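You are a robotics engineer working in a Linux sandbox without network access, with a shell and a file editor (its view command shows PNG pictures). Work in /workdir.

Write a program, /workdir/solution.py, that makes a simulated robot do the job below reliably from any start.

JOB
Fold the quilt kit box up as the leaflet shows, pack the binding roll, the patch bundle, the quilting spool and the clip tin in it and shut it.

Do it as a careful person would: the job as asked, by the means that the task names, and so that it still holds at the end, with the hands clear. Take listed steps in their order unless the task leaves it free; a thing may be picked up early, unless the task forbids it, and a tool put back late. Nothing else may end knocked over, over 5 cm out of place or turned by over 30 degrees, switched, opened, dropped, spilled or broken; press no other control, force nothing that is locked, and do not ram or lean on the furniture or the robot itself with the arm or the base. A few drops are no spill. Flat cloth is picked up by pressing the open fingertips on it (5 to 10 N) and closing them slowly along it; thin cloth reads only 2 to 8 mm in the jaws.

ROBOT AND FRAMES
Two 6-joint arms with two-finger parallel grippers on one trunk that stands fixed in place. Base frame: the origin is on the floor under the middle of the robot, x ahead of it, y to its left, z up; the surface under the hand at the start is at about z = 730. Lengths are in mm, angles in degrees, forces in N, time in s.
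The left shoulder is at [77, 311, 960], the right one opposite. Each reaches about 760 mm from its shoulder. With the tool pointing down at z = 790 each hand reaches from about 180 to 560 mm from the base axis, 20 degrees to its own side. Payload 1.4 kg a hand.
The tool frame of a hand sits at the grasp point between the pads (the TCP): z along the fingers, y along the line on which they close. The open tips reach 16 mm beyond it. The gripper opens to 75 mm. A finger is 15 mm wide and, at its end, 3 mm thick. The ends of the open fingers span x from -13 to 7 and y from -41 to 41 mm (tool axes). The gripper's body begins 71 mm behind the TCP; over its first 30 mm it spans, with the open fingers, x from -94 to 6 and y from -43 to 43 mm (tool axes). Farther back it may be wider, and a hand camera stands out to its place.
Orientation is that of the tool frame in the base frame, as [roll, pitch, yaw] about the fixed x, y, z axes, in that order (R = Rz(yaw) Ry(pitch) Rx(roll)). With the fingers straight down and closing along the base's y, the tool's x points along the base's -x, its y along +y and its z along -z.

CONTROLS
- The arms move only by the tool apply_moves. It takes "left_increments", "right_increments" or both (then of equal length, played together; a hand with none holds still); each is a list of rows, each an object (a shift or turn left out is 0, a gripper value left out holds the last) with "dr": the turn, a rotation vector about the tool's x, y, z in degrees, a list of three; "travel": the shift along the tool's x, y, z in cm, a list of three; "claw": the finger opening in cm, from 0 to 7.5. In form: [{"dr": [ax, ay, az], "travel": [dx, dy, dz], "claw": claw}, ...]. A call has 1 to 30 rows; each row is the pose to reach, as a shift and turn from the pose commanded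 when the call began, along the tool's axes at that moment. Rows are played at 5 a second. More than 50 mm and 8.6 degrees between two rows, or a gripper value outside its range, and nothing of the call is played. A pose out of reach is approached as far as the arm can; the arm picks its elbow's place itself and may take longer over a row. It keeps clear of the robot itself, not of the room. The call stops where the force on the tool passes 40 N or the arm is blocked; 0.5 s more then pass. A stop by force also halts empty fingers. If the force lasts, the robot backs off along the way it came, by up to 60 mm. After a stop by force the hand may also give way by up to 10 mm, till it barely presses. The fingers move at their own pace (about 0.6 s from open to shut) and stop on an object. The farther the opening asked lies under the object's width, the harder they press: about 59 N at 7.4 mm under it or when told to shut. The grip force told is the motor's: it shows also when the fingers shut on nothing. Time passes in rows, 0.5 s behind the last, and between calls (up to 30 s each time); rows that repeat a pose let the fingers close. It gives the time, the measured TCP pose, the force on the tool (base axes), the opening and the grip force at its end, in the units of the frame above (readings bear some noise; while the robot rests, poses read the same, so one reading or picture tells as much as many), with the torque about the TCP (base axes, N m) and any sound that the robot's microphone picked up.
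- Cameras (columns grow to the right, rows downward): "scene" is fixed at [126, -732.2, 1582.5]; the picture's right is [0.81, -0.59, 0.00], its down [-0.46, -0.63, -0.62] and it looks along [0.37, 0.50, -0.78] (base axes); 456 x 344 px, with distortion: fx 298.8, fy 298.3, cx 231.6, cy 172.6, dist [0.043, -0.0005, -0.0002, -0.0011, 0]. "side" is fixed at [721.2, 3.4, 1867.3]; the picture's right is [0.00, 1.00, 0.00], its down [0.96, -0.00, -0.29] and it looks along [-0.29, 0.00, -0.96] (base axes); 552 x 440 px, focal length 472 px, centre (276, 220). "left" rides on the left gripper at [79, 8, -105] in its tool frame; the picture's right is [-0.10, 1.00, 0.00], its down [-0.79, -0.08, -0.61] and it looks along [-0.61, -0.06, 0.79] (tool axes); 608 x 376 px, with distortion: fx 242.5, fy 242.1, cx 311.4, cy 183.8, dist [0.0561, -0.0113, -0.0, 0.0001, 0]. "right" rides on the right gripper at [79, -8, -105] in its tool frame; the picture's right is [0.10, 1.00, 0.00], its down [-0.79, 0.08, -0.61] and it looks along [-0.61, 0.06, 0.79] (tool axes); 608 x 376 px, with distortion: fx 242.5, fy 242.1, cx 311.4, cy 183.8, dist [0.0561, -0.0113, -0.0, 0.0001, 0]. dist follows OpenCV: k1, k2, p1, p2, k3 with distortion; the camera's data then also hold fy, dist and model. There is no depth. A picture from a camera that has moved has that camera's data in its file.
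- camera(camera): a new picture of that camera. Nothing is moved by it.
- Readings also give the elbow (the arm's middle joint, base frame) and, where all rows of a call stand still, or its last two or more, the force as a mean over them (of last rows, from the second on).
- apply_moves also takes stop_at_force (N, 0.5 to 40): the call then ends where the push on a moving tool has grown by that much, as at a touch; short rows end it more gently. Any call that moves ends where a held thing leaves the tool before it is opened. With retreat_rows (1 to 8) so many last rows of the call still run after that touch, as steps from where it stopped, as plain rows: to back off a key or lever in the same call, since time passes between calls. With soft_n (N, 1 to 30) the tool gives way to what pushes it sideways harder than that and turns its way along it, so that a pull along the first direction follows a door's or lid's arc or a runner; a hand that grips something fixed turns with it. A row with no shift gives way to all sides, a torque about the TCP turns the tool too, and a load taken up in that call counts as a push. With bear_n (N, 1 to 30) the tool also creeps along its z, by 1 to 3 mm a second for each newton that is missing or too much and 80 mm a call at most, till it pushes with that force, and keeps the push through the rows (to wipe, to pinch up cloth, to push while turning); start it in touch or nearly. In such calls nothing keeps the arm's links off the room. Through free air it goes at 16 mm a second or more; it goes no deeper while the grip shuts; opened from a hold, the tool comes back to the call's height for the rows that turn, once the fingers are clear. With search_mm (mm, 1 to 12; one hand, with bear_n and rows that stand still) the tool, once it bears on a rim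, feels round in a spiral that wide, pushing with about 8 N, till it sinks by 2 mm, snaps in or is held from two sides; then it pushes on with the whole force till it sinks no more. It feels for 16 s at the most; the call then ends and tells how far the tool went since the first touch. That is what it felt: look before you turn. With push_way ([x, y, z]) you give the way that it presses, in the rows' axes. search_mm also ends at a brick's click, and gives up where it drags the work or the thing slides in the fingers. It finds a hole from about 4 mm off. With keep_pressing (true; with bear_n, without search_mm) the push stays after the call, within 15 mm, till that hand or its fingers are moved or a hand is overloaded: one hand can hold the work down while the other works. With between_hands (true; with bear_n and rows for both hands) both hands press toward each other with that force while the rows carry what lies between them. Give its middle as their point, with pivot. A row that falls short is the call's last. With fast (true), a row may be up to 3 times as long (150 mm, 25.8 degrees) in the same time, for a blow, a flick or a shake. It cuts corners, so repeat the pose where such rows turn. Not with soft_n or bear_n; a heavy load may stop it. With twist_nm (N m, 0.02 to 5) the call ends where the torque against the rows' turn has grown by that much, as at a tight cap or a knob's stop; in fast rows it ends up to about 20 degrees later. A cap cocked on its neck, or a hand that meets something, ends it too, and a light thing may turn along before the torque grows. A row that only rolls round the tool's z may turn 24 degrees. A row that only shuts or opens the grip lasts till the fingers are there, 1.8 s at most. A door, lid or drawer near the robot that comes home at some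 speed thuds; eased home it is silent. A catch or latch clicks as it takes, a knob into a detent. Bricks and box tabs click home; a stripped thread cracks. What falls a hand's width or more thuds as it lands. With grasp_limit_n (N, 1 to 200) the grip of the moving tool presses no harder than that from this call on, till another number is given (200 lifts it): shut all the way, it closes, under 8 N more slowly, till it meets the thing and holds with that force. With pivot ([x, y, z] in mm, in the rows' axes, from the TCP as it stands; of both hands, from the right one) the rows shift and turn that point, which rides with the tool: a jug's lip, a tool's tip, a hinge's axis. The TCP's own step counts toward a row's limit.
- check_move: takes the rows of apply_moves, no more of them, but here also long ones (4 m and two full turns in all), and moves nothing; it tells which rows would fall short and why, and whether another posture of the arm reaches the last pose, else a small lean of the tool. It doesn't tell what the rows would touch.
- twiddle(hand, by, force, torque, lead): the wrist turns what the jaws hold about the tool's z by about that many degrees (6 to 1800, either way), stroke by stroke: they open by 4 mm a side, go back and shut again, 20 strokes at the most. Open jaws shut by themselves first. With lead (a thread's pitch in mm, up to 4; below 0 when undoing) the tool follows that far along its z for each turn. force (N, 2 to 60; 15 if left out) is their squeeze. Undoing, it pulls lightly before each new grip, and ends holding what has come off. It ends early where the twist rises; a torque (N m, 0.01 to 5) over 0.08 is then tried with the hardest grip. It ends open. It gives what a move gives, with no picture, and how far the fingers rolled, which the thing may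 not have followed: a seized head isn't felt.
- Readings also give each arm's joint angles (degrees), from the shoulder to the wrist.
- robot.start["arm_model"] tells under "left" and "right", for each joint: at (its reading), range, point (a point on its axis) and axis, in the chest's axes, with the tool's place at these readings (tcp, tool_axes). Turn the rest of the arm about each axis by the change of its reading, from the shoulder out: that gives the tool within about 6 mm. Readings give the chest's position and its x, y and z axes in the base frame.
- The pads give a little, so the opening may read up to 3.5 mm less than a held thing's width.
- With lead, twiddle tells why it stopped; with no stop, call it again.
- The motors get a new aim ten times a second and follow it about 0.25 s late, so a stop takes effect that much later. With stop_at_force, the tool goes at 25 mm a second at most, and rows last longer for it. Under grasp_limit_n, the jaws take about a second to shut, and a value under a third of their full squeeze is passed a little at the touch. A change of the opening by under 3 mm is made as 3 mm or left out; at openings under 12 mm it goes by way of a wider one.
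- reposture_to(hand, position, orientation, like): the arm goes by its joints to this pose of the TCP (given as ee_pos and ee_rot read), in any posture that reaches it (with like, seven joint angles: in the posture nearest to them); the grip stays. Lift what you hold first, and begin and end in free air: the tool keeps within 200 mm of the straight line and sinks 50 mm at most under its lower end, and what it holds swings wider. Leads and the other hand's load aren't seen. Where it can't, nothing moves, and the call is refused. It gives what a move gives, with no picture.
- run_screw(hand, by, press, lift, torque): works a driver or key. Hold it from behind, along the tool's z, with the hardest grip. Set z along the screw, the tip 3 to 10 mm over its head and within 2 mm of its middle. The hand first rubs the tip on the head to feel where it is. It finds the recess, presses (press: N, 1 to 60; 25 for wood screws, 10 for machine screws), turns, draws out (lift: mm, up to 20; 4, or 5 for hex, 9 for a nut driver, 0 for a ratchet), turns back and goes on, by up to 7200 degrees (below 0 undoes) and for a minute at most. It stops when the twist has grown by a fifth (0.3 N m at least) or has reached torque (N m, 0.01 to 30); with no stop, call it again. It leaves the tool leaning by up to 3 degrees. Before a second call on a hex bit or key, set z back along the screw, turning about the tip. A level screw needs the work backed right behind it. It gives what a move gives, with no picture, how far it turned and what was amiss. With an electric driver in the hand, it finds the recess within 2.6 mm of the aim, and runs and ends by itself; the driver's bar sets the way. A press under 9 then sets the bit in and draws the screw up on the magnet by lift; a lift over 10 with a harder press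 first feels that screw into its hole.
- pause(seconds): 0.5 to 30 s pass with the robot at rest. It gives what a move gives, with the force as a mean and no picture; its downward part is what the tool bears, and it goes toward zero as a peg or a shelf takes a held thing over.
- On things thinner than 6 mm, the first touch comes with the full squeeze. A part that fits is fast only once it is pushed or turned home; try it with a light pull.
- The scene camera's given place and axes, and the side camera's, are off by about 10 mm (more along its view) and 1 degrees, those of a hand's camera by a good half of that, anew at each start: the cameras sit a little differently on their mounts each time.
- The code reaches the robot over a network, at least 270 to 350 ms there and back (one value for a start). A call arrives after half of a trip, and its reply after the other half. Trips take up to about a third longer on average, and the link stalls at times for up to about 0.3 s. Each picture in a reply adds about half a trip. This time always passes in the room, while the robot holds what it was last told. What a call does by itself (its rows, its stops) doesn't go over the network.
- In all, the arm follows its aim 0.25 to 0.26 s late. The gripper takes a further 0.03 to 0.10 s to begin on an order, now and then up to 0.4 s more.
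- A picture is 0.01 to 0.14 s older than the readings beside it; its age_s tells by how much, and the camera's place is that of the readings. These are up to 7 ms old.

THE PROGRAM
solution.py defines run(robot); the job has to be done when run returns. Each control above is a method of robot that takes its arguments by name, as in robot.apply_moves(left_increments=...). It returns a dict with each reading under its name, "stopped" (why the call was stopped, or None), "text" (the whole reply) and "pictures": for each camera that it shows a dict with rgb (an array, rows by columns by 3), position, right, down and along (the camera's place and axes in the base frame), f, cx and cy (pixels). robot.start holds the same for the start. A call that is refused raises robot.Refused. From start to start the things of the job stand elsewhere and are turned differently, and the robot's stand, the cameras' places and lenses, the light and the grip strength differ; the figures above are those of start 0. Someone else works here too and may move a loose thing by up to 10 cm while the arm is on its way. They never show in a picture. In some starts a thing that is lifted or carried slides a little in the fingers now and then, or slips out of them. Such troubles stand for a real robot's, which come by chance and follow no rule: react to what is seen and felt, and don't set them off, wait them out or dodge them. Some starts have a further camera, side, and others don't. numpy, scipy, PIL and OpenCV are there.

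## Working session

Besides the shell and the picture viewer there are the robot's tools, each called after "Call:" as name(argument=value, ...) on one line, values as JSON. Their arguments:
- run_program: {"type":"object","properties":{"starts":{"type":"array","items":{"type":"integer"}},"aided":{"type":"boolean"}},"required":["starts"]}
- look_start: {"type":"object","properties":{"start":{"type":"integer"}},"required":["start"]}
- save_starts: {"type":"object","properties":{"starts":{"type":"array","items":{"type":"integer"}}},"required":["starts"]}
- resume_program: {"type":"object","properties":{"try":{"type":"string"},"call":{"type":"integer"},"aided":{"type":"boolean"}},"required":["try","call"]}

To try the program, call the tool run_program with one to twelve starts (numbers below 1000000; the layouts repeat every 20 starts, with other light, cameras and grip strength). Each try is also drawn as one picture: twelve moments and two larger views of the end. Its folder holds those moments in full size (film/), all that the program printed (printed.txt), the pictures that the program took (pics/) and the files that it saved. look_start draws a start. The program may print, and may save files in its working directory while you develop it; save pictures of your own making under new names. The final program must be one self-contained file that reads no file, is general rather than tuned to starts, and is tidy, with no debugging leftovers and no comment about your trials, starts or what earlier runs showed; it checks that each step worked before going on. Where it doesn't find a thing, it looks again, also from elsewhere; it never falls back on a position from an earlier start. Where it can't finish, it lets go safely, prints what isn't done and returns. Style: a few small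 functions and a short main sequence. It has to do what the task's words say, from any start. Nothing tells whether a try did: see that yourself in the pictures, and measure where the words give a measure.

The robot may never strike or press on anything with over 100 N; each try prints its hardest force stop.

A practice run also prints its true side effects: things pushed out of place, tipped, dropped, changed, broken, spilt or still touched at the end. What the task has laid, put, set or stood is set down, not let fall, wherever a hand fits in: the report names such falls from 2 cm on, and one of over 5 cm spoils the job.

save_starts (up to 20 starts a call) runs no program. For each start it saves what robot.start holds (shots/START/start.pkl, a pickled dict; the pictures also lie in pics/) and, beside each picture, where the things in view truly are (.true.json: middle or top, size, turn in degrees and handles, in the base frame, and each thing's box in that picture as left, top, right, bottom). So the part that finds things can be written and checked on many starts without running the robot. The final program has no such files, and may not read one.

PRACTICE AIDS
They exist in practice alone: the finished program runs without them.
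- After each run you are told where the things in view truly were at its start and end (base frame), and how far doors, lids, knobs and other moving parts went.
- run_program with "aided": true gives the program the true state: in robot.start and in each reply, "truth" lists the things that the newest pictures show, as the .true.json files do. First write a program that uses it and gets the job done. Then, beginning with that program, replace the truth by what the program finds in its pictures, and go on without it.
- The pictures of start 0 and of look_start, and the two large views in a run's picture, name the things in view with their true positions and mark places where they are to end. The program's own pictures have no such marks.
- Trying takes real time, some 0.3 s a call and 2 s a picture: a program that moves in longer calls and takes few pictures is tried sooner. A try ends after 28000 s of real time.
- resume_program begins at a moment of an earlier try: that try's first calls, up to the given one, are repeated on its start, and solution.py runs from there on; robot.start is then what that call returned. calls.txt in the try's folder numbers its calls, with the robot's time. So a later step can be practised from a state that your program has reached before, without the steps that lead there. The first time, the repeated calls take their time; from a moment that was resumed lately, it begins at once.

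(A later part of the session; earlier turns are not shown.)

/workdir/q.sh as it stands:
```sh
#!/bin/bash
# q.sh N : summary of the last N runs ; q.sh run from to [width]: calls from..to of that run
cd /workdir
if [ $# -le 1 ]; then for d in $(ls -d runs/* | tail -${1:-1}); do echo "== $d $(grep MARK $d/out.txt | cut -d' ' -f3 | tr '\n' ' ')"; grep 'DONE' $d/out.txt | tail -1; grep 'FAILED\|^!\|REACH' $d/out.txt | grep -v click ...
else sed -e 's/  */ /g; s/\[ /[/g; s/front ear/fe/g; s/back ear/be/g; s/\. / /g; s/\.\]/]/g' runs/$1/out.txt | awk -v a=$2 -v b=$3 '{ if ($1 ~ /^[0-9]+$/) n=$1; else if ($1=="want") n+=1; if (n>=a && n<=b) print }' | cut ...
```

```bash
cd /workdir && cat src/g_pack.py src/h_main.py src/x_dev.py src/c_things.py
```

```text
LEAN = 29
SPOTS = {'spool': (-37, 34), 'roll': (37, 29), 'bundle': (37, -33), 'tin': (-37, -28)}
LOOKOUTS = [((420, 300, 940), -90, 20), ((420, 170, 940), -90, 20), ((420, 420, 930), -75, 20),
            ((390, 150, 930), -10, 25), ((330, 30, 920), -60, 20)]


def view(world, arm):
    picture = arm.picture()
    scene = Scene(picture, *world.camera(arm, picture, world.x))
    things = {name: found for name in SIZES for found in [scene.find(name)] if found}
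    shown(things)
    return scene, things


def spot_things(world, wanted):
    """Look from one place after another till the wanted things have been seen well. Gives all that were seen."""
    best = {}
    for place, yaw, tilt in LOOKOUTS:
        travel(world.left, A(place), tool(yaw, tilt), 110, claw=75, grasp_limit_n=200)
        for name, found in view(world, world.left)[1].items():
            best[name] = min(found, best.get(name, found), key=lambda pair: pair[1])
        if all(name in best and best[name][1] < 4 for name in wanted):
            break
    return {name: thing for name, (thing, _) in best.items()}


def free_limit(world):
    """The y up to which the table is free of the things and their board."""
    for place, yaw, tilt in (((350, 150, 960), -30, 15), *LOOKOUTS):
        travel(world.left, A(place), tool(yaw, tilt), 110, claw=75, grasp_limit_n=200)
        scene, things = view(world, world.left)
        outlines = [thing.outline() for thing, miss in things.values() if miss < 5]
        if len(outlines) > 1:
            board, places = scene.patch('board', TABLE + BOARD)[1], np.vstack(outlines)
            places = np.vstack([places, board[norm(board[:, None] - places[::4]).min(1) < 80]])
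            print('limit', places[:, 1].min())
            return places[:, 1].min()
    raise Failed('the things to pack are not to be seen')


def grip_point(thing):
    """The point between the fingers that is to lie in the middle of a thing."""
    return TIP - (thing.height / 2 - 7) / cos(LEAN) * Z


def choose_grip(arm, thing, others):
    """Tool axes that reach a thing with the fingers clear of the others."""
    middle, options = thing.foot + thing.height / 2 * Z, []
    step = {'bundle': 90, 'tin': 180}.get(thing.name, 15)
    for yaw in (thing.yaw + np.arange(90, 450, step) + 180) % 360 - 180:
        R = tool(yaw, LEAN)
        room = min(arm.solve(middle - back * R[:, 2], R)[1] for back in (0, 70))
        fingers = A([middle + x * heading(yaw) + y * (thing.width / 2 + 12) * R[:, 1] for x in (-18, 10) for y in (-1, 1)])
        clear = min([20] + [norm((other.outline()[:, None] - fingers)[..., :2]).min() for other in others])
        camera = (middle + R @ [79, 0, -190])[0]
        options.append((2 * min(room - 12, 0) + min(camera - 170, 0) + clear - abs(yaw + 60) / 30, yaw))
    return tool(max(options)[1], LEAN)


def pick(world, name, things):
    """Hover till a thing is seen where the hand expects it, and take it. Gives the thing if it is held."""
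    arm = world.left
    for _ in range(4):
        thing = things[name]
        R, at = choose_grip(arm, thing, [other for other in things.values() if other is not thing]), grip_point(thing)
        travel(arm, thing.foot + thing.height / 2 * Z - 70 * R[:, 2], R, 75, claw=75, grasp_limit_n=200)
        seen = view(world, arm)[1]
        things.update({key: found for key, (found, miss) in seen.items() if miss < 3 or key == name})
        if name not in seen:
            return None
        if norm(things[name].foot - thing.foot) < 15:
            break
    thing = things[name]
    R = choose_grip(arm, thing, [other for other in things.values() if other is not thing]) if name in ('bundle', 'tin') else R
    middle, wide = thing.foot + thing.height / 2 * Z, min(thing.width + 22, 73)
    arm.move((middle - 36 * R[:, 2], R), at=at, claw=wide, free=True)
    arm.settle(1.5)
    arm.move((middle, R), at=at, step=12)
    state(arm, 'down', at)
    arm.grip(0, 16)
    state(arm, 'gripped', at)
    arm.move((middle + 25 * Z, R), at=at, step=12)
    return thing if holds(arm, thing) else None


def holds(arm, thing):
    return thing.width - 12 < arm.opening < thing.width + 9


def put(world, thing):
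    """Set a held thing down on its spot in the box."""
    arm, box, at = world.left, world.box, grip_point(thing)
    R, middle = tool(box.yaw - 90, LEAN), box(*SPOTS[thing.name], CARD + thing.height / 2)
    travel(arm, middle, R, 66 + thing.height / 2, at)
    if not holds(arm, thing):
        return
    arm.move((middle + 9 * Z, R), at=at, step=20, free=True)
    arm.settle(1.5)
    arm.move((middle, R), (middle, R, -2 * Z), at=at, step=4)
    state(arm, 'set', at)
    arm.grip(thing.width + 14)
    let_go(arm, 80)


def packed(world):
    """The names of the things that are seen inside the box."""
    box = world.box
    travel(world.left, box(-45, 135, 185), tool(box.yaw - 60, 20), 110, claw=75, grasp_limit_n=200)
    seen = view(world, world.left)[1]
    return {name for name, (thing, _) in seen.items() if (abs((thing.foot - box.centre) @ rot(box.yaw * Z))[:2] < 78).all()}


def pack(world):
    done = set()
    for _ in range(4):
        left = [name for name in SPOTS if name not in done]
        things = spot_things(world, left)
        for name in left:
            thing = name in things and pick(world, name, things)
            if thing:
                put(world, things.pop(name))
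        done = packed(world)
        if len(done) == len(SPOTS):
            return
    raise Failed('not in the box: ' + ', '.join(name for name in SPOTS if name not in done))


def fold_sides(world):
    """Find the blank, draw it to where both hands reach it, and stand its sides up."""
    arm = world.right
    travel(arm, A([300, -300, 950]), tool(0), 170)
    limit = free_limit(world)
    park(world.left)
    survey(world, arm, [((-90, 0, 200), tool(0)), ((-70, -30, 120), tool(75)), ((-30, 60, 110), tool(-70, 25, 10)),
                        ((-50, -70, 110), tool(10, 30, 80)), ((-30, 10, 110), tool(-30, 25, -60))], wide=True)
    zero()
    sides = [('side-', -20, 1), ('side+', 5, -1)]
    goal = Box([371, min(-220, max(world.box.centre[1], limit - 220))], 0)
    for side in sides[::1 if world.box(-125, -20, 0)[0] > 243 else -1]:
        raise_flap(world, arm, *side, goal)


def fold_back_ears(world):
    left, right = world.left, world.right
    lift_flap(world, right, 'inner', -25, 1, 28)
    travel(right, world.box(-20, -200, 130), tool(0))
    survey(world, left, [((-90, 190, 170), tool(-30, 10, -60)), ((-30, 170, 120), tool(30, 30, -70)),
                         ((-20, 190, 120), tool(-80, 25, -50)), ((-60, 120, 120), tool(0, 35, -90))])
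    p = world.box(0, 40, CARD)
    hold(left, p, slant(left, [p], -70, 35))
    fold_ear(world, right, 'back ear+', 120, 90, 15, -70)
    fold_ear(world, right, 'back ear-', 120, 90, 15, -60)
    let_go(left)
    left.move((world.box(0, 190, 120), left.aim()[1]))


def fold_front_ears(world):
    left, right = world.left, world.right
    travel(right, world.box(0, -30, 130), tool(30, 15, 90), claw=75, grasp_limit_n=200)
    world.loosen()
    if not world.look(right):
        find_again(world, right)
    straddle(right, world.box, -1)
    fold_ear(world, left, 'front ear-', 150, -90, 20, 45)
    release(right, -1)
    straddle(right, world.box, 1)
    fold_ear(world, left, 'front ear+', 150, -55, 20)


def fold_front(world):
    roll_front(world)
    take_over(world)
    mark(world, 'over')
    lock_front(world)
    for crease in ('front', 'top', 'inner', 'side+', 'side-', 'front ear+', 'front ear-'):
        world.expect(crease, 89.5, 0.5)
    review(world, world.right)


def fold_lid_flaps(world):
    """Draw the box toward the things, and stand the lid's wings and its tuck up."""
    arm, limit = world.right, free_limit(world)
    park(world.left)
    shift_box(world, arm, Box([np.clip(world.box.centre[0], 360, 370), min(-150, limit - 145)], 0))
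    leave_wall(arm)
    for wing, hand in (('wing-', -1), ('wing+', 1)):
        raise_flap(world, arm, wing, 0, hand)
    raise_tuck(world, arm)
    review(world, arm)


def fold_back(world):
    left, right, limit = world.left, world.right, free_limit(world)
    shift_box(world, left, Box([np.clip(world.box.centre[0], 355, 370), min(-115, limit - 100)], 0), -60, 15)
    left.move((*left.pose(), -8 * Z))
    review(world, right)
    flatten_ear(world, -1)
    flatten_ear(world, 1)
    raise_lid(world)
    leave_wall(left)
    travel(left, world.box(0, 200, 130), tool(-30))
    review(world, right, (-60, -200, 260), -20)
    park(right)


STEPS = (fold_sides, fold_back_ears, fold_front_ears, fold_front, fold_lid_flaps, fold_back, pack, shut_lid)


import pickle,base64
np.set_printoptions(precision=1,suppress=True,linewidth=170)
LOG=[];TRUTH={}
NAMES={'front wall':'front','wall top':'top','inner wall':'inner','back wall':'back','lid':'lid','lid flap':'tuck'}
for a_,b_ in (('right','-'),('left','+')): NAMES.update({a_+' side':'side'+b_,a_+' front ear':'front ear'+b_,a_+' back ear':'back ear'+b_,a_+' lid wing':'wing'+b_})
def take(o):
    for t in o.get('truth') or []: TRUTH[NAMES.get(t['name'][14:],t['name']) if t['name'].startswith('quilt kit box') else t['name']]=dict(t,time=o.get('clock',0))
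def note(arm,cmd):
    o=arm.reply;take(o);LOG.append(dict(side=arm.side,cmd=cmd,goal=arm.goal,o={k:v for k,v in o.items() if k!='pictures'}))
    ex=[l[:150] for l in o['text'].split('\n') if not l.startswith(('clock','left_','right_','chest','left joints','right joints','stops so far'))]
    if ex: print('!',CALLS[0],arm.side,ex)
def true_box():
    t=TRUTH['quilt kit box'];b=Box(t['centre'],t['yaw']%360-180);ys=[b.yaw]
    for k in CREASES:
        if k in TRUTH:
            e=TRUTH[k];b.angle[k]=e['now']
            if e['time']==t['time'] and k in('side+','side-','front','back','top','inner','lid','tuck'): ys.append((atan(e['axis'][1],e['axis'][0])-b.yaw+45)%90-45+b.yaw)
    b.yaw=np.mean(ys);return b
SAID={}
def angles():
    ch=[k for k in CREASES if k in TRUTH and abs(TRUTH[k]['now']-SAID.get(k,0))>1.5]
    for k in ch: SAID[k]=TRUTH[k]['now']
    return ' '.join(f"{k}={SAID[k]:.0f}" for k in ch)
W=[None];CALLS=[0];DRIFT=[None]
def drift():
    if 'quilt kit box' not in TRUTH: return ''
    b=true_box();return A([*(b.centre[:2]-W[0].x[:2]),b.yaw-W[0].x[2]])-(0 if DRIFT[0] is None else DRIFT[0])
def state(arm,msg='',at=TIP):
    b=W[0].box;Q=rot(-b.yaw*Z)
    print(CALLS[0],msg,arm.side[0],Q@(arm.pose(at)[0]-b.centre),'F',(Q@arm.reply[arm.side+'_force']).round(),'w',arm.opening,'g',round(arm.squeeze),angles(),'d',drift(),TRUTH.get('quilt kit box',{}).get('tilt') or '')
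def overlay(w,arm,pic,x,name):
    im=cv2.resize(pic.rgb.clip(0,255).astype('u1')[...,::-1],None,fx=2,fy=2,interpolation=cv2.INTER_CUBIC);e,a=w.camera(arm,pic,x)
    for u,v in pic.outline(Box(x[:2],x[2],x[3:17]),e,a,1.5)[1]: cv2.circle(im,(int(2*u+1),int(2*v+1)),2,(0,0,255),-1)
    cv2.imwrite(name,im)
def seen(w,arm,pic,r):
    if r is None: print(CALLS[0],'look',arm.side[0],'none');overlay(w,arm,pic,w.x,f'v{CALLS[0]:03d}.jpg');return
    overlay(w,arm,pic,r[0],f'v{CALLS[0]:03d}.jpg')
    off=' '.join(f"{k}={a:.0f}({TRUTH[k]['now']:.0f})" for k,a in zip(CREASES,r[0][3:17]) if k in TRUTH and abs(a-TRUTH[k]['now'])>3)
    old=w.x;w.x=r[0];d=drift();w.x=old
    print(CALLS[0],'look',arm.side[0],int(r[2]),int(r[3]),r[0][:3],'moved',r[0][:3]-old[:3],'d',d,off)
def zero():
    if 'quilt kit box' in TRUTH: DRIFT[0]=None;DRIFT[0]=drift()
def mark(w,name):
    print('MARK',name,CALLS[0]);pickle.dump(dict(x=w.x,P=w.P,g=(w.right.gain,w.left.gain),call=CALLS[0],drift=DRIFT[0],extra=getattr(w,'extra',None),arms=[(a.cmd,a.goal,a.lead,a.push) for a in (w.right,w.left)]),open(f'ck_{name}.pkl','wb'))
def load(w,blob):
    d=pickle.loads(base64.b64decode(blob));w.x,w.P=d['x'],d['P'];w.right.gain,w.left.gain=d['g'];CALLS[0]+=d['call'];DRIFT[0]=d['drift'];w.extra=d.get('extra')
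    w.right.error,w.left.error=w.x[17:34],w.x[34:51]
    for a,v in zip((w.right,w.left),d.get('arms',[])): a.cmd,a.goal,a.lead,a.push=v
class Counting:
    def __init__(s,r): s.r=r;s.start=r.start;s.Refused=r.Refused
    def __getattr__(s,k):
        def f(**kw):
            CALLS[0]+=1;o=getattr(s.r,k)(**kw);take(o);return o
        return f
def run(robot):
    import sys
    out=sys.stdout;sys.stdout=open('out.txt','w');take(robot.start)
    try:
        keep=Arm.restart
        if BLOB and 'arms' in pickle.loads(base64.b64decode(BLOB)): Arm.restart=lambda s:None
        W[0]=w=World(Counting(robot));Arm.restart=keep
        if BLOB: load(w,BLOB)
        main(w)
    except Failed as e: print('FAILED',e);print('FAILED',e,file=out)
    finally: pickle.dump(LOG,open('log.pkl','wb'));sys.stdout.close();sys.stdout=out
def watch(w,n=2,s=5):
    for i in range(n):
        w.robot.pause(seconds=s);w.robot.camera(camera='scene');print('  watch',[TRUTH[k]['now'] for k in('back','lid','tuck','wing-','wing+') if k in TRUTH],w.right.clicks)
LONG={'spool':'quilting spool','roll':'binding roll','bundle':'patch bundle','tin':'clip tin'}
def shown(things):
    o=[]
    for k,(t,m) in things.items():
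        T=TRUTH.get(LONG[k]);ref=A([*T['centre'][:2],T['foot_top_z'][0]]) if T else 0
        o.append(f"{k[0]}{(t.foot-ref).round().astype(int).tolist()} {m:.1f}".replace(', ',','))
    print(CALLS[0],'view',' '.join(o))
def where(w):
    b=true_box();print({k:(((A(TRUTH[n]['centre'])-b.centre)@rot(b.yaw*Z)).round().tolist(),TRUTH[n]['yaw'],TRUTH[n]['tilt']) for k,n in LONG.items() if n in TRUTH})
def steps(w,first=0,last=99):
    for i,f in enumerate(STEPS):
        if first<=i<=last:
            f(w);w.robot.camera(camera='scene');print('DONE',f.__name__,' '.join(f"{k.replace('front ','f').replace('back ','b')}={TRUTH[k]['now']:.0f}" for k in CREASES if k in TRUTH and abs(TRUTH[k]['now'])>2))
            if f is pack: where(w)
            mark(w,str(i+1))


# Colours as log(red / green), log(blue / green).
HUES = {'spool': (0.24, -0.8), 'roll': (0.55, 0), 'bundle': (-0.22, 0.24), 'tin': (-0.54, -0.26),
        'board': (0.19, -0.32), 'table': (-0.24, -0.13), 'grey': (0, -0.02)}
# Width, length, height, corner radius, and the heights between which the colour shows.
SIZES = {'spool': (28, 28, 34, 14, (3, 21)), 'roll': (48, 48, 30, 24, (1, 30)),
         'bundle': (52, 53, 21, 2, (3, 21)), 'tin': (43, 61, 19, 7, (13, 19))}
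BOARD = 8.0
WAYS = A([heading(a) for a in np.arange(7.5, 360, 15)])


class Thing:
    """One of the things to pack: the middle of its foot, and its turn."""

    def __init__(self, name, foot, yaw):
        self.name, self.foot, self.yaw = name, foot, yaw
        self.width, self.length, self.height, self.corner, self.band = SIZES[name]

    def outline(self):
        core = A([self.width / 2 - self.corner, self.length / 2 - self.corner, 0])
        return self.foot + (np.sign(WAYS) * core + WAYS * self.corner) @ rot(self.yaw * Z).T

    def coloured(self, eye):
        """Points that span what an eye sees of its colour. The spool's wooden end hides the far half of the thread."""
        points = self.outline()
        if self.name == 'spool':
            way = heading(atan(*(eye - self.foot)[1::-1]))
            points = points - np.minimum((points - self.foot) @ way, 0)[:, None] * way
        return np.vstack([points + z * Z for z in self.band])


class Scene:
    """A picture sorted by colour, and where it was taken from."""

    def __init__(self, picture, eye, axes):
        self.picture, self.eye, self.axes = picture, eye, axes
        light = np.log(cv2.GaussianBlur(picture.rgb, (0, 0), 0.8) + 2)
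        self.hues = norm((light[..., ::2] - light[..., 1:2])[:, :, None] - A(list(HUES.values()))).argmin(2)

    def patch(self, hue, z):
        """The pixels of a colour, and the places at a height over the work area that they show."""
        mask = cv2.morphologyEx((self.hues == list(HUES).index(hue)).astype('u1'), cv2.MORPH_OPEN, np.ones((3, 3)))
        pixels = np.argwhere(mask)[:, ::-1]
        rays = np.c_[(pixels - self.picture.middle) / self.picture.focal, np.ones(len(pixels))] @ self.axes.T
        places = self.eye + rays * (z - self.eye[2]) / np.minimum(rays[:, 2:], -1e-3)
        near = (abs(places[:, :2] - [450, 100]) < [290, 380]).all(1)
        return pixels[near], places[near]

    def find(self, name):
        """The thing of that name and how far its outline misses the picture, or None."""
        pixels, places = self.patch(name, TABLE + BOARD + np.mean(SIZES[name][4]))
        if len(pixels) < 40:
            return None
        middle = max(places[::len(places) // 40], key=lambda p: (norm(places - p) < 35).sum())
        for _ in range(3):
            own = norm(places - middle) < SIZES[name][1]
            middle = places[own].mean(0)
        if own.sum() < 40:
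            return None
        on_board = (norm(self.patch('board', TABLE + BOARD)[1] - middle) < 60).sum() > (2 if name == 'spool' else 0.6) * own.sum()
        spans = (pixels[own] @ WAYS[:, :2].T).max(0) + 1.8

        def thing(v):
            return Thing(name, A([v[0], v[1], TABLE + BOARD * on_board]), v[2])

        def misses(v):
            drawn = self.picture.pixels(thing(v).coloured(self.eye), self.eye, self.axes)
            return ((drawn @ WAYS[:, :2].T).max(0) - spans) * norm(middle - self.eye) / self.picture.focal[0]

        best = min((least_squares(misses, [*middle[:2], yaw], loss='soft_l1', max_nfev=20) for yaw in (5, 50, 95, 140)),
                   key=lambda fit: fit.cost)
        return thing(best.x), abs(best.fun).mean()
```

```bash
cd /workdir && ./q.sh 109_start3 219 260 170; echo; ./q.sh 109_start10 264 290 170
```

```text
219 up l [55.1 119.8 81.9] F [-0 -1 -4] w 0.0 g 32 fe+=90 d [-1.3 5.4 -0.3] 
DONE fold_front_ears inner=36 side-=83 fear-=85 bear-=72 side+=85 fear+=90 bear+=68
MARK 3 220
226 start l [-60.4 200.8 6.3] F [-3 3 4] w 0.0 g 32 d [-1.3 5.4 -0.3] 
228 want 181 7 [0.1 -0.8 -0.6] l [-58.4 176.2 12 ] F [-2 6 5] w 0.0 g 32 d [-1.3 5.4 -0.3] 
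229 want 173 9 [0.5 -4.9 -1.7] l [-59 176.4 9.2] F [-3 12 5] w 0.0 g 32 d [-1.3 5.4 -0.3] 
230 want 169 16 [0.7 -5.6 -1.4] l [-58.4 166.3 20 ] F [-1 7 -2] w 0.0 g 32 top=4 inner=50 d [-1.3 4.4 -0.3] 
231 want 165 25 [0.1 -2.8 0.3] l [-57.9 153.8 32.7] F [-1 3 -5] w 0.0 g 31 front=5 top=6 inner=58 d [-1.3 4.4 -0.3] 
232 want 157 40 [-0.5 -0.3 1.1] l [-58.4 160.9 37.3] F [0 2 -5] w 0.0 g 32 front=7 inner=50 d [-1.3 4.4 -0.3] 
233 want 148 55 [-1.3 -0.4 2.3] l [-58.9 153.3 48.5] F [2 2 -6] w 0.0 g 32 front=13 inner=53 d [-1.3 4.4 -0.3] 
234 want 135 67 [-1.6 -1.2 2.6] l [-60.7 143.7 59.3] F [1 2 -6] w 0.0 g 32 front=19 top=8 inner=60 d [-1.3 4.4 -0.3] 
235 want 120 76 [-1.6 -1.6 2 ] l [-59.1 119.8 77.5] F [-1 6 -1] w 0.0 g 32 front=30 top=11 inner=69 d [-1.3 4.4 -0.3] 
236 want 104 82 [-0.5 -1.8 -0.6] l [-61.8 90.7 98.8] F [-2 5 2] w 0.0 g 32 front=9 top=-1 inner=36 d [-1.3 4.4 -0.3] 
237 want 87 84 [-0.2 -0.9 -0.9] l [-63.5 79.7 88.2] F [-2 8 2] w 0.0 g 32 d [-1.3 4.4 -0.3] 
239 want 70 83 [-0.1 -0.5 -1.1] l [-62.8 68.9 81.6] F [-3 7 1] w 0.0 g 32 side+=88 d [-0.3 4.4 -0.3] 
240 want 61 80 [0.3 -1.3 -2 ] l [-67.4 64.3 70 ] F [-2 8 2] w 0.0 g 32 d [-0.3 4.4 -0.3] 
241 want 55 73 [0 -0.1 -1.4] l [-68.6 68.7 50.3] F [-3 6 3] w 0.0 g 32 d [-0.3 4.4 -0.3] 
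242 want 52 63 [0 0.6 -1 ] l [-65.2 69 44.8] F [-3 6 3] w 0.0 g 32 fe-=82 d [-1.3 4.4 -0.3] 
243 want 52 54 [0.1 0.8 -1 ] l [-61.4 66.7 40.9] F [-0 1 3] w 0.0 g 32 fe-=78 d [-1.3 4.4 -0.3] 
244 want 54 46 [0 0.1 -1.1] l [-60.5 63.2 37.6] F [1 0 5] w 0.0 g 32 fe-=76 d [-1.3 4.4 -0.3] 
245 want 54 46 [-0 -0.5 -0.7] l [-60.7 63 37.6] F [1 -0 4] w 0.0 g 32 d [-1.3 4.4 -0.3] 
252 over r [18.9 93 68.6] F [-1 1 -2] w 43.7 g 0 d [-1.3 4.4 -0.3] 
253 want 93 54 [0.2 -0.2 -1.2] r [16.2 92.3 50.7] F [1 1 2] w 43.7 g 0 d [-1.3 4.4 -0.3] 
254 want 92 42 [0.2 -0.3 -1.8] r [18.6 93.1 40.7] F [0 0 3] w 43.7 g 0 d [-1.3 4.4 -0.3] 
255 want 90 37 [-0 -0.5 -1.5] r [20 90.5 36.3] F [1 1 3] w 39.4 g 0 d [-1.3 4.4 -0.3] 
256 left up l [-40.8 233.1 135.6] F [4 -5 -1] w 0.0 g 32 d [-1.3 4.4 -0.3] 
MARK over 256
257 want 86 24 [0.1 -0.7 -0.3] r [17.5 86.4 19.6] F [-9 -4 2] w 32.4 g 0 side+=91 d [-1.3 5.4 -0.3] 
258 want 86 22 [-0.2 -0.1 0.3] r [20.1 82.1 23 ] F [-6 -3 1] w 26.5 g 0 fe+=93 d [-1.3 5.4 -0.3] 
259 want 86 22 [-0 0.2 0.6] r [15.3 83.3 24.2] F [-8 -3 2] w 19.5 g 0 fe+=91 d [-1.3 4.4 -0.3] 
260 want 86 22 [-0 0.5 0.5] r [17.1 84.6 26.4] F [-8 -4 1] w 12.5 g 0 d [-1.3 4.4 -0.3] 

264 up l [53 121.4 77.6] F [-1 1 -4] w 0.0 g 30 fe+=90 d [-3.3 2.2 -1 ] 
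DONE fold_front_ears inner=35 side-=83 fear-=87 bear-=74 side+=87 fear+=90 bear+=69
MARK 3 265
271 start l [-59.9 199.7 7.1] F [1 -0 3] w 0.0 g 30 d [-3.3 2.2 -1 ] 
273 want 181 7 [0.7 -1.7 -1.5] l [-60.1 178.8 11.1] F [-3 5 4] w 0.0 g 30 d [-4.3 2.2 -1 ] 
274 want 173 9 [1.8 -7 -4 ] l [-60.4 179.8 8.8] F [-3 13 8] w 0.0 g 30 d [-4.3 2.2 -1 ] 
275 want 169 16 [1.8 -8.7 -2.8] l [-60.8 180 8.6] F [-3 12 -1] w 0.0 g 30 d [-4.3 2.2 -1 ] 
276 want 165 25 [0.8 -5.6 -0.9] l [-55.7 152.8 34 ] F [-1 5 -5] w 0.0 g 30 front=8 top=7 inner=57 d [-4.3 2.2 -1 ] 
277 want 157 40 [-0.3 -1.8 0.7] l [-57.5 155 40 ] F [1 3 -6] w 0.0 g 30 front=11 inner=53 d [-4.3 1.2 -1 ] 
278 want 148 55 [-1 -1.8 2.1] l [-60.1 153.8 47.3] F [0 3 -6] w 0.0 g 30 front=14 d [-4.3 1.2 -1 ] 
279 want 135 67 [-1.2 -2 2.4] l [-61.4 138.1 62.6] F [0 4 -6] w 0.0 g 30 front=27 inner=57 d [-4.3 1.2 -1 ] 
280 want 120 76 [-1.3 -1.4 2.3] l [-60.6 115.1 79 ] F [-2 7 -2] w 0.0 g 30 front=36 top=11 inner=68 d [-4.3 1.2 -1 ] 
281 want 104 82 [-0.6 -1 0.5] l [-61.3 90.8 96.6] F [-2 5 3] w 0.0 g 30 front=12 top=-0 inner=35 d [-4.3 1.2 -1 ] 
282 want 87 84 [-0.3 -0.7 -0.2] l [-62.4 81.8 88.3] F [-2 7 1] w 0.0 g 30 d [-4.3 1.2 -1 ] 
284 want 70 83 [-0 -0.6 -0.6] l [-62.7 70.3 81 ] F [-4 7 1] w 0.0 g 30 side+=92 d [-3.3 1.2 -1 ] 
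285 want 61 80 [0.3 -1.2 -1.2] l [-68.5 64.9 68.5] F [-4 7 2] w 0.0 g 30 d [-3.3 1.2 -1 ] 
286 want 55 73 [-0 -0.1 -0.8] l [-67.5 68.7 51.1] F [-2 6 2] w 0.0 g 30 d [-3.3 1.2 -1 ] 
287 want 52 63 [-0.1 0.8 -0.1] l [-65.1 69.1 44 ] F [-3 7 2] w 0.0 g 30 d [-3.3 1.2 -1 ] 
288 want 52 54 [0.2 0.5 -0.7] l [-62.1 68.4 41 ] F [-1 2 4] w 0.0 g 31 fe-=81 d [-3.3 1.2 -1 ] 
289 want 54 46 [0 -0.3 -0.8] l [-59.6 64 37.4] F [-0 0 4] w 0.0 g 30 d [-3.3 1.2 -1 ] 
290 want 54 46 [-0.2 -0.7 -0.3] l [-58.9 61.1 39.6] F [-1 2 2] w 0.0 g 30 d [-3.3 1.2 -1 ] 
```

```bash
cd /workdir && ls runs | tail -8; ./q.sh 108_start16 229 295 150
```

```text
104_start16
105_start16
106_start16
107_start16
108_start16
109_start10
109_start11
109_start3
235 start l [-62.2 201.5 4.3] F [3 -3 -5] w 0.0 g 12 inner=22 side-=86 fe-=84 be-=74 side+=85 fe+=83 be+=68 d [-7.3 2.3 -0.6] 
237 want 181 7 [0 -1.6 -0.5] l [-57.9 183.3 7.5] F [-2 6 4] w 0.0 g 11 inner=19 d [-7.3 2.3 -0.6] 
238 want 173 9 [0.3 -6.4 -1.6] l [-59 182.8 5.4] F [-4 11 6] w 0.0 g 11 d [-7.3 2.3 -0.6] 
239 want 169 16 [0.3 -8.4 -0.9] l [-59.7 180.9 9.4] F [-1 11 -2] w 0.0 g 11 inner=26 d [-7.3 2.3 -0.1] 
240 want 165 25 [1.1 -7.8 -1.5] l [-60.3 159.8 31.7] F [-1 7 -3] w 0.0 g 11 top=11 inner=49 d [-7.3 1.3 -0.1] 
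241 want 157 40 [0 -3.2 0.4] l [-58.8 149.9 42.4] F [0 4 -6] w 0.0 g 11 front=11 inner=47 d [-7.3 1.3 -0.1] 
242 want 148 55 [-0.9 -2.2 1.9] l [-59.1 146.1 52.3] F [0 3 -6] w 0.0 g 11 front=21 top=9 inner=41 d [-7.3 1.3 -0.1] 
243 want 135 67 [-1.1 -2 1.9] l [-60.2 132.8 67.6] F [1 3 -6] w 0.0 g 11 front=35 d [-7.3 1.3 -0.1] 
244 want 120 76 [-0.8 -2 1.1] l [-60.4 115.8 80.7] F [-2 9 1] w 0.0 g 11 front=48 d [-7.3 1.3 -0.1] 
245 want 104 82 [-0.5 -2.3 -0.4] l [-58.7 98.2 90.5] F [-2 9 2] w 0.0 g 11 front=59 d [-7.3 1.3 -0.1] 
246 want 87 84 [-0.5 -2.3 -1.1] l [-59.2 85.2 86.8] F [-2 10 2] w 0.0 g 11 front=69 fe-=87 fe+=86 d [-7.3 1.3 -0.1] 
248 want 70 83 [-0.8 -1.6 -1.3] l [-59.1 65.9 86 ] F [-4 9 3] w 0.0 g 11 front=82 inner=40 fe-=88 side+=90 fe+=89 d [-7.3 1.3 -0.1] 
249 want 61 80 [-1.1 -1.9 -3.1] l [-59.3 54.5 84.2] F [-1 8 4] w 0.0 g 12 front=90 d [-7.3 1.3 -0.1] 
250 want 55 73 [-1.6 -0 -5.1] l [-59.3 47.6 77.6] F [-1 7 7] w 0.0 g 11 top=12 inner=50 fe-=90 d [-7.3 1.3 -0.1] 
251 want 52 63 [-2.2 3 -5.2] l [-59 46 66] F [-1 4 6] w 0.0 g 11 front=87 inner=76 d [-7.3 1.3 -0.1] 
252 want 52 54 [-2.3 4.2 -5.8] l [-58.7 53 53.7] F [1 -2 9] w 0.0 g 11 front=81 inner=106 fe-=88 d [-7.3 1.3 -0.1] 
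253 want 54 46 [-2.9 4.7 -5.7] l [-57.9 54.2 44.9] F [2 -3 8] w 0.0 g 11 front=86 inner=123 side-=89 d [-7.3 1.3 -0.1] 
254 want 54 46 [-3.3 5.3 -5.1] l [-58.7 54 44.6] F [1 -2 8] w 0.0 g 11 d [-7.3 1.3 -0.1] 
260 over r [3.9 92.7 69.2] F [-2 0 -3] w 43.7 g 0 inner=125 d [-7.3 1.3 -0.1] 
261 want 93 54 [0.2 -0.2 -1.2] r [3.4 92.8 51.2] F [1 0 2] w 43.7 g 0 d [-7.3 1.3 -0.1] 
262 want 92 42 [0.1 -0.1 -2.6] r [5.9 93 43.6] F [0 1 4] w 43.7 g 0 top=10 d [-7.3 1.3 -0.1] 
263 want 90 37 [-0 0.1 -4.1] r [6 91.3 42.6] F [-1 1 7] w 40.2 g 3 inner=127 d [-7.3 2.3 -0.1] 
264 left up l [-33.8 223.7 145.8] F [3 -4 -0] w 0.0 g 11 front=88 inner=130 d [-7.3 2.3 -0.1] 
MARK over 264
265 want 86 24 [0.2 0.1 -4.1] r [1.9 85.6 24.1] F [-8 -3 5] w 33.1 g 1 front=90 inner=133 side+=87 d [-7.3 2.3 -0.6] 
266 want 86 22 [0.3 0.5 -3.4] r [3.5 83 22.9] F [-5 -3 5] w 26.1 g 8 top=15 d [-7.3 0.3 -0.6] 
! 267 right ['stopped in row 1 (right hand): the held thing left the tool; the commanded pose is now the measured one']
268 want 86 22 [0.4 0.8 -2.8] r [3.5 82.7 22.9] F [-8 -4 3] w 18.7 g 6 top=31 inner=129 d [-7.3 0.3 -0.6] 
269 want 86 22 [0.4 1 -2 ] r [5.2 85.5 22.7] F [-7 -4 2] w 14.4 g 15 top=40 inner=128 d [-5.3 3.3 -0.6] 
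270 shut r [5.5 79.5 22.7] F [-5 -3 2] w 11.7 g 21 top=46 d [-5.3 3.3 -0.6] 
277 hold l [-47 61.5 50.8] F [-1 1 21] w 0.0 g 11 top=59 inner=120 side+=89 d [-5.3 3.3 -0.6] 
278 press 16 r [6.8 80.9 21.6] F [-3 -2 14] w 8.6 g 22 d [-5.3 3.3 -0.6] 
279 press 22 r [7.2 80.3 21.5] F [-5 -2 19] w 8.6 g 23 top=62 inner=117 d [-5.3 3.3 -0.6] 
280 press 26 r [6.7 80.9 20.7] F [-3 -2 23] w 9.0 g 23 top=71 inner=109 d [-5.3 3.3 -0.6] 
! 281 right ['heard: click, click']
281 press 29 r [7 80.8 19.7] F [-2 -2 25] w 9.0 g 24 top=80 inner=100 d [-5.3 3.3 -0.6] 
289 hold r [4.9 78.5 52.8] F [1 0 27] w 0.0 g 45 top=86 inner=94 d [-5.3 3.3 -0.6] 
292 look r 194 0 [376.6 -226.7 0.2] moved [1.8 0.7 -0.7] d [-7.1 1.6 0.1] top=89(86) inner=90(93) be-=62(74) be+=64(68)
DONE fold_front front=89 top=86 inner=93 side-=90 fear-=90 bear-=74 side+=89 fear+=90 bear+=68
MARK 4 293
295 view b[1,5,0] 1.8 t[0,4,0] 2.5
limit 87.28193813337055
```

```bash
cd /workdir && ./q.sh 109_start3 261 290 230; cat clear.py
```

```text
261 shut r [17.3 80.9 26.8] F [-6 -4 1] w 1.6 g 23 d [-1.3 3.4 -0.3] 
! 267 left ["left hand out of reach, approached as far as the arm can: row 11 (row 11: the arm would meet the robot's body; short by 23.0 mm and 4.0 degrees)"]
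267 hold l [-65.9 74 44.1] F [-1 1 20] w 0.0 g 32 front=0 side-=92 fe-=68 d [-0.3 3.4 -0.3] 
268 press 18 r [18.3 82.2 24.6] F [-1 -1 8] w 1.6 g 23 d [-0.3 3.4 -0.3] 
269 press 24 r [18.1 82.4 24.9] F [-6 -3 14] w 1.6 g 23 d [-0.3 3.4 -0.3] 
270 press 28 r [18 82.3 25.2] F [-5 -2 18] w 1.6 g 23 d [-0.3 3.4 -0.3] 
271 press 31 r [17.8 82.2 25.2] F [-4 -1 21] w 1.6 g 23 d [-0.3 3.4 -0.3] 
272 press 31 r [17.8 82.2 25.2] F [-6 -2 20] w 1.6 g 23 d [-0.3 3.4 -0.3] 
281 hold r [-32.2 73.9 4.7] F [1 0 3] w 0.0 g 28 front=6 side-=90 d [-0.3 3.4 -0.3] 
FAILED the box gives way under the finger
import glob
exec(''.join(open(f).read() for f in sorted(glob.glob('/workdir/src/[a-c]_*.py'))))
from scipy.spatial import cKDTree
def cub(x0,x1,y0,y1,z0,z1,s=5):
    g=np.stack(np.meshgrid(*[np.linspace(a,b,max(2,int((b-a)/s)+2)) for a,b in((x0,x1),(y0,y1),(z0,z1))],indexing='ij'),-1)
    m=np.ones(g.shape[:3],bool);m[1:-1,1:-1,1:-1]=False
    return g[m]
def hand(side,w):
    P=[cub(-94,6,-43,43,-101,-71),cub(-85,-3,-45,45,-170,-101),cub(58,102,-22-8*SIGN[side],22-8*SIGN[side],-132,-100),cub(0,70,-15,15,-140,-115)]
    for z in np.arange(16,-70,-4.):
        xb=np.interp(-z,[-16,0,21,36,50],[-5,-18,-40,-60,-92]);t=np.interp(-z,[-16,0,20,50,62],[2,6,12,22,22])
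        for s in(1,-1): P.append(cub(xb,6,*sorted((s*w/2,s*(w/2+t))),z,z+.1))
    return np.vstack(P)
def put(side,w,p,R,at=TIP): return p+(hand(side,w)-at)@R.T
def gap(a,b):
    d,i=cKDTree(a).query(b);j=d.argmin();return round(d[j]),b[j].round().astype(int).tolist()
```

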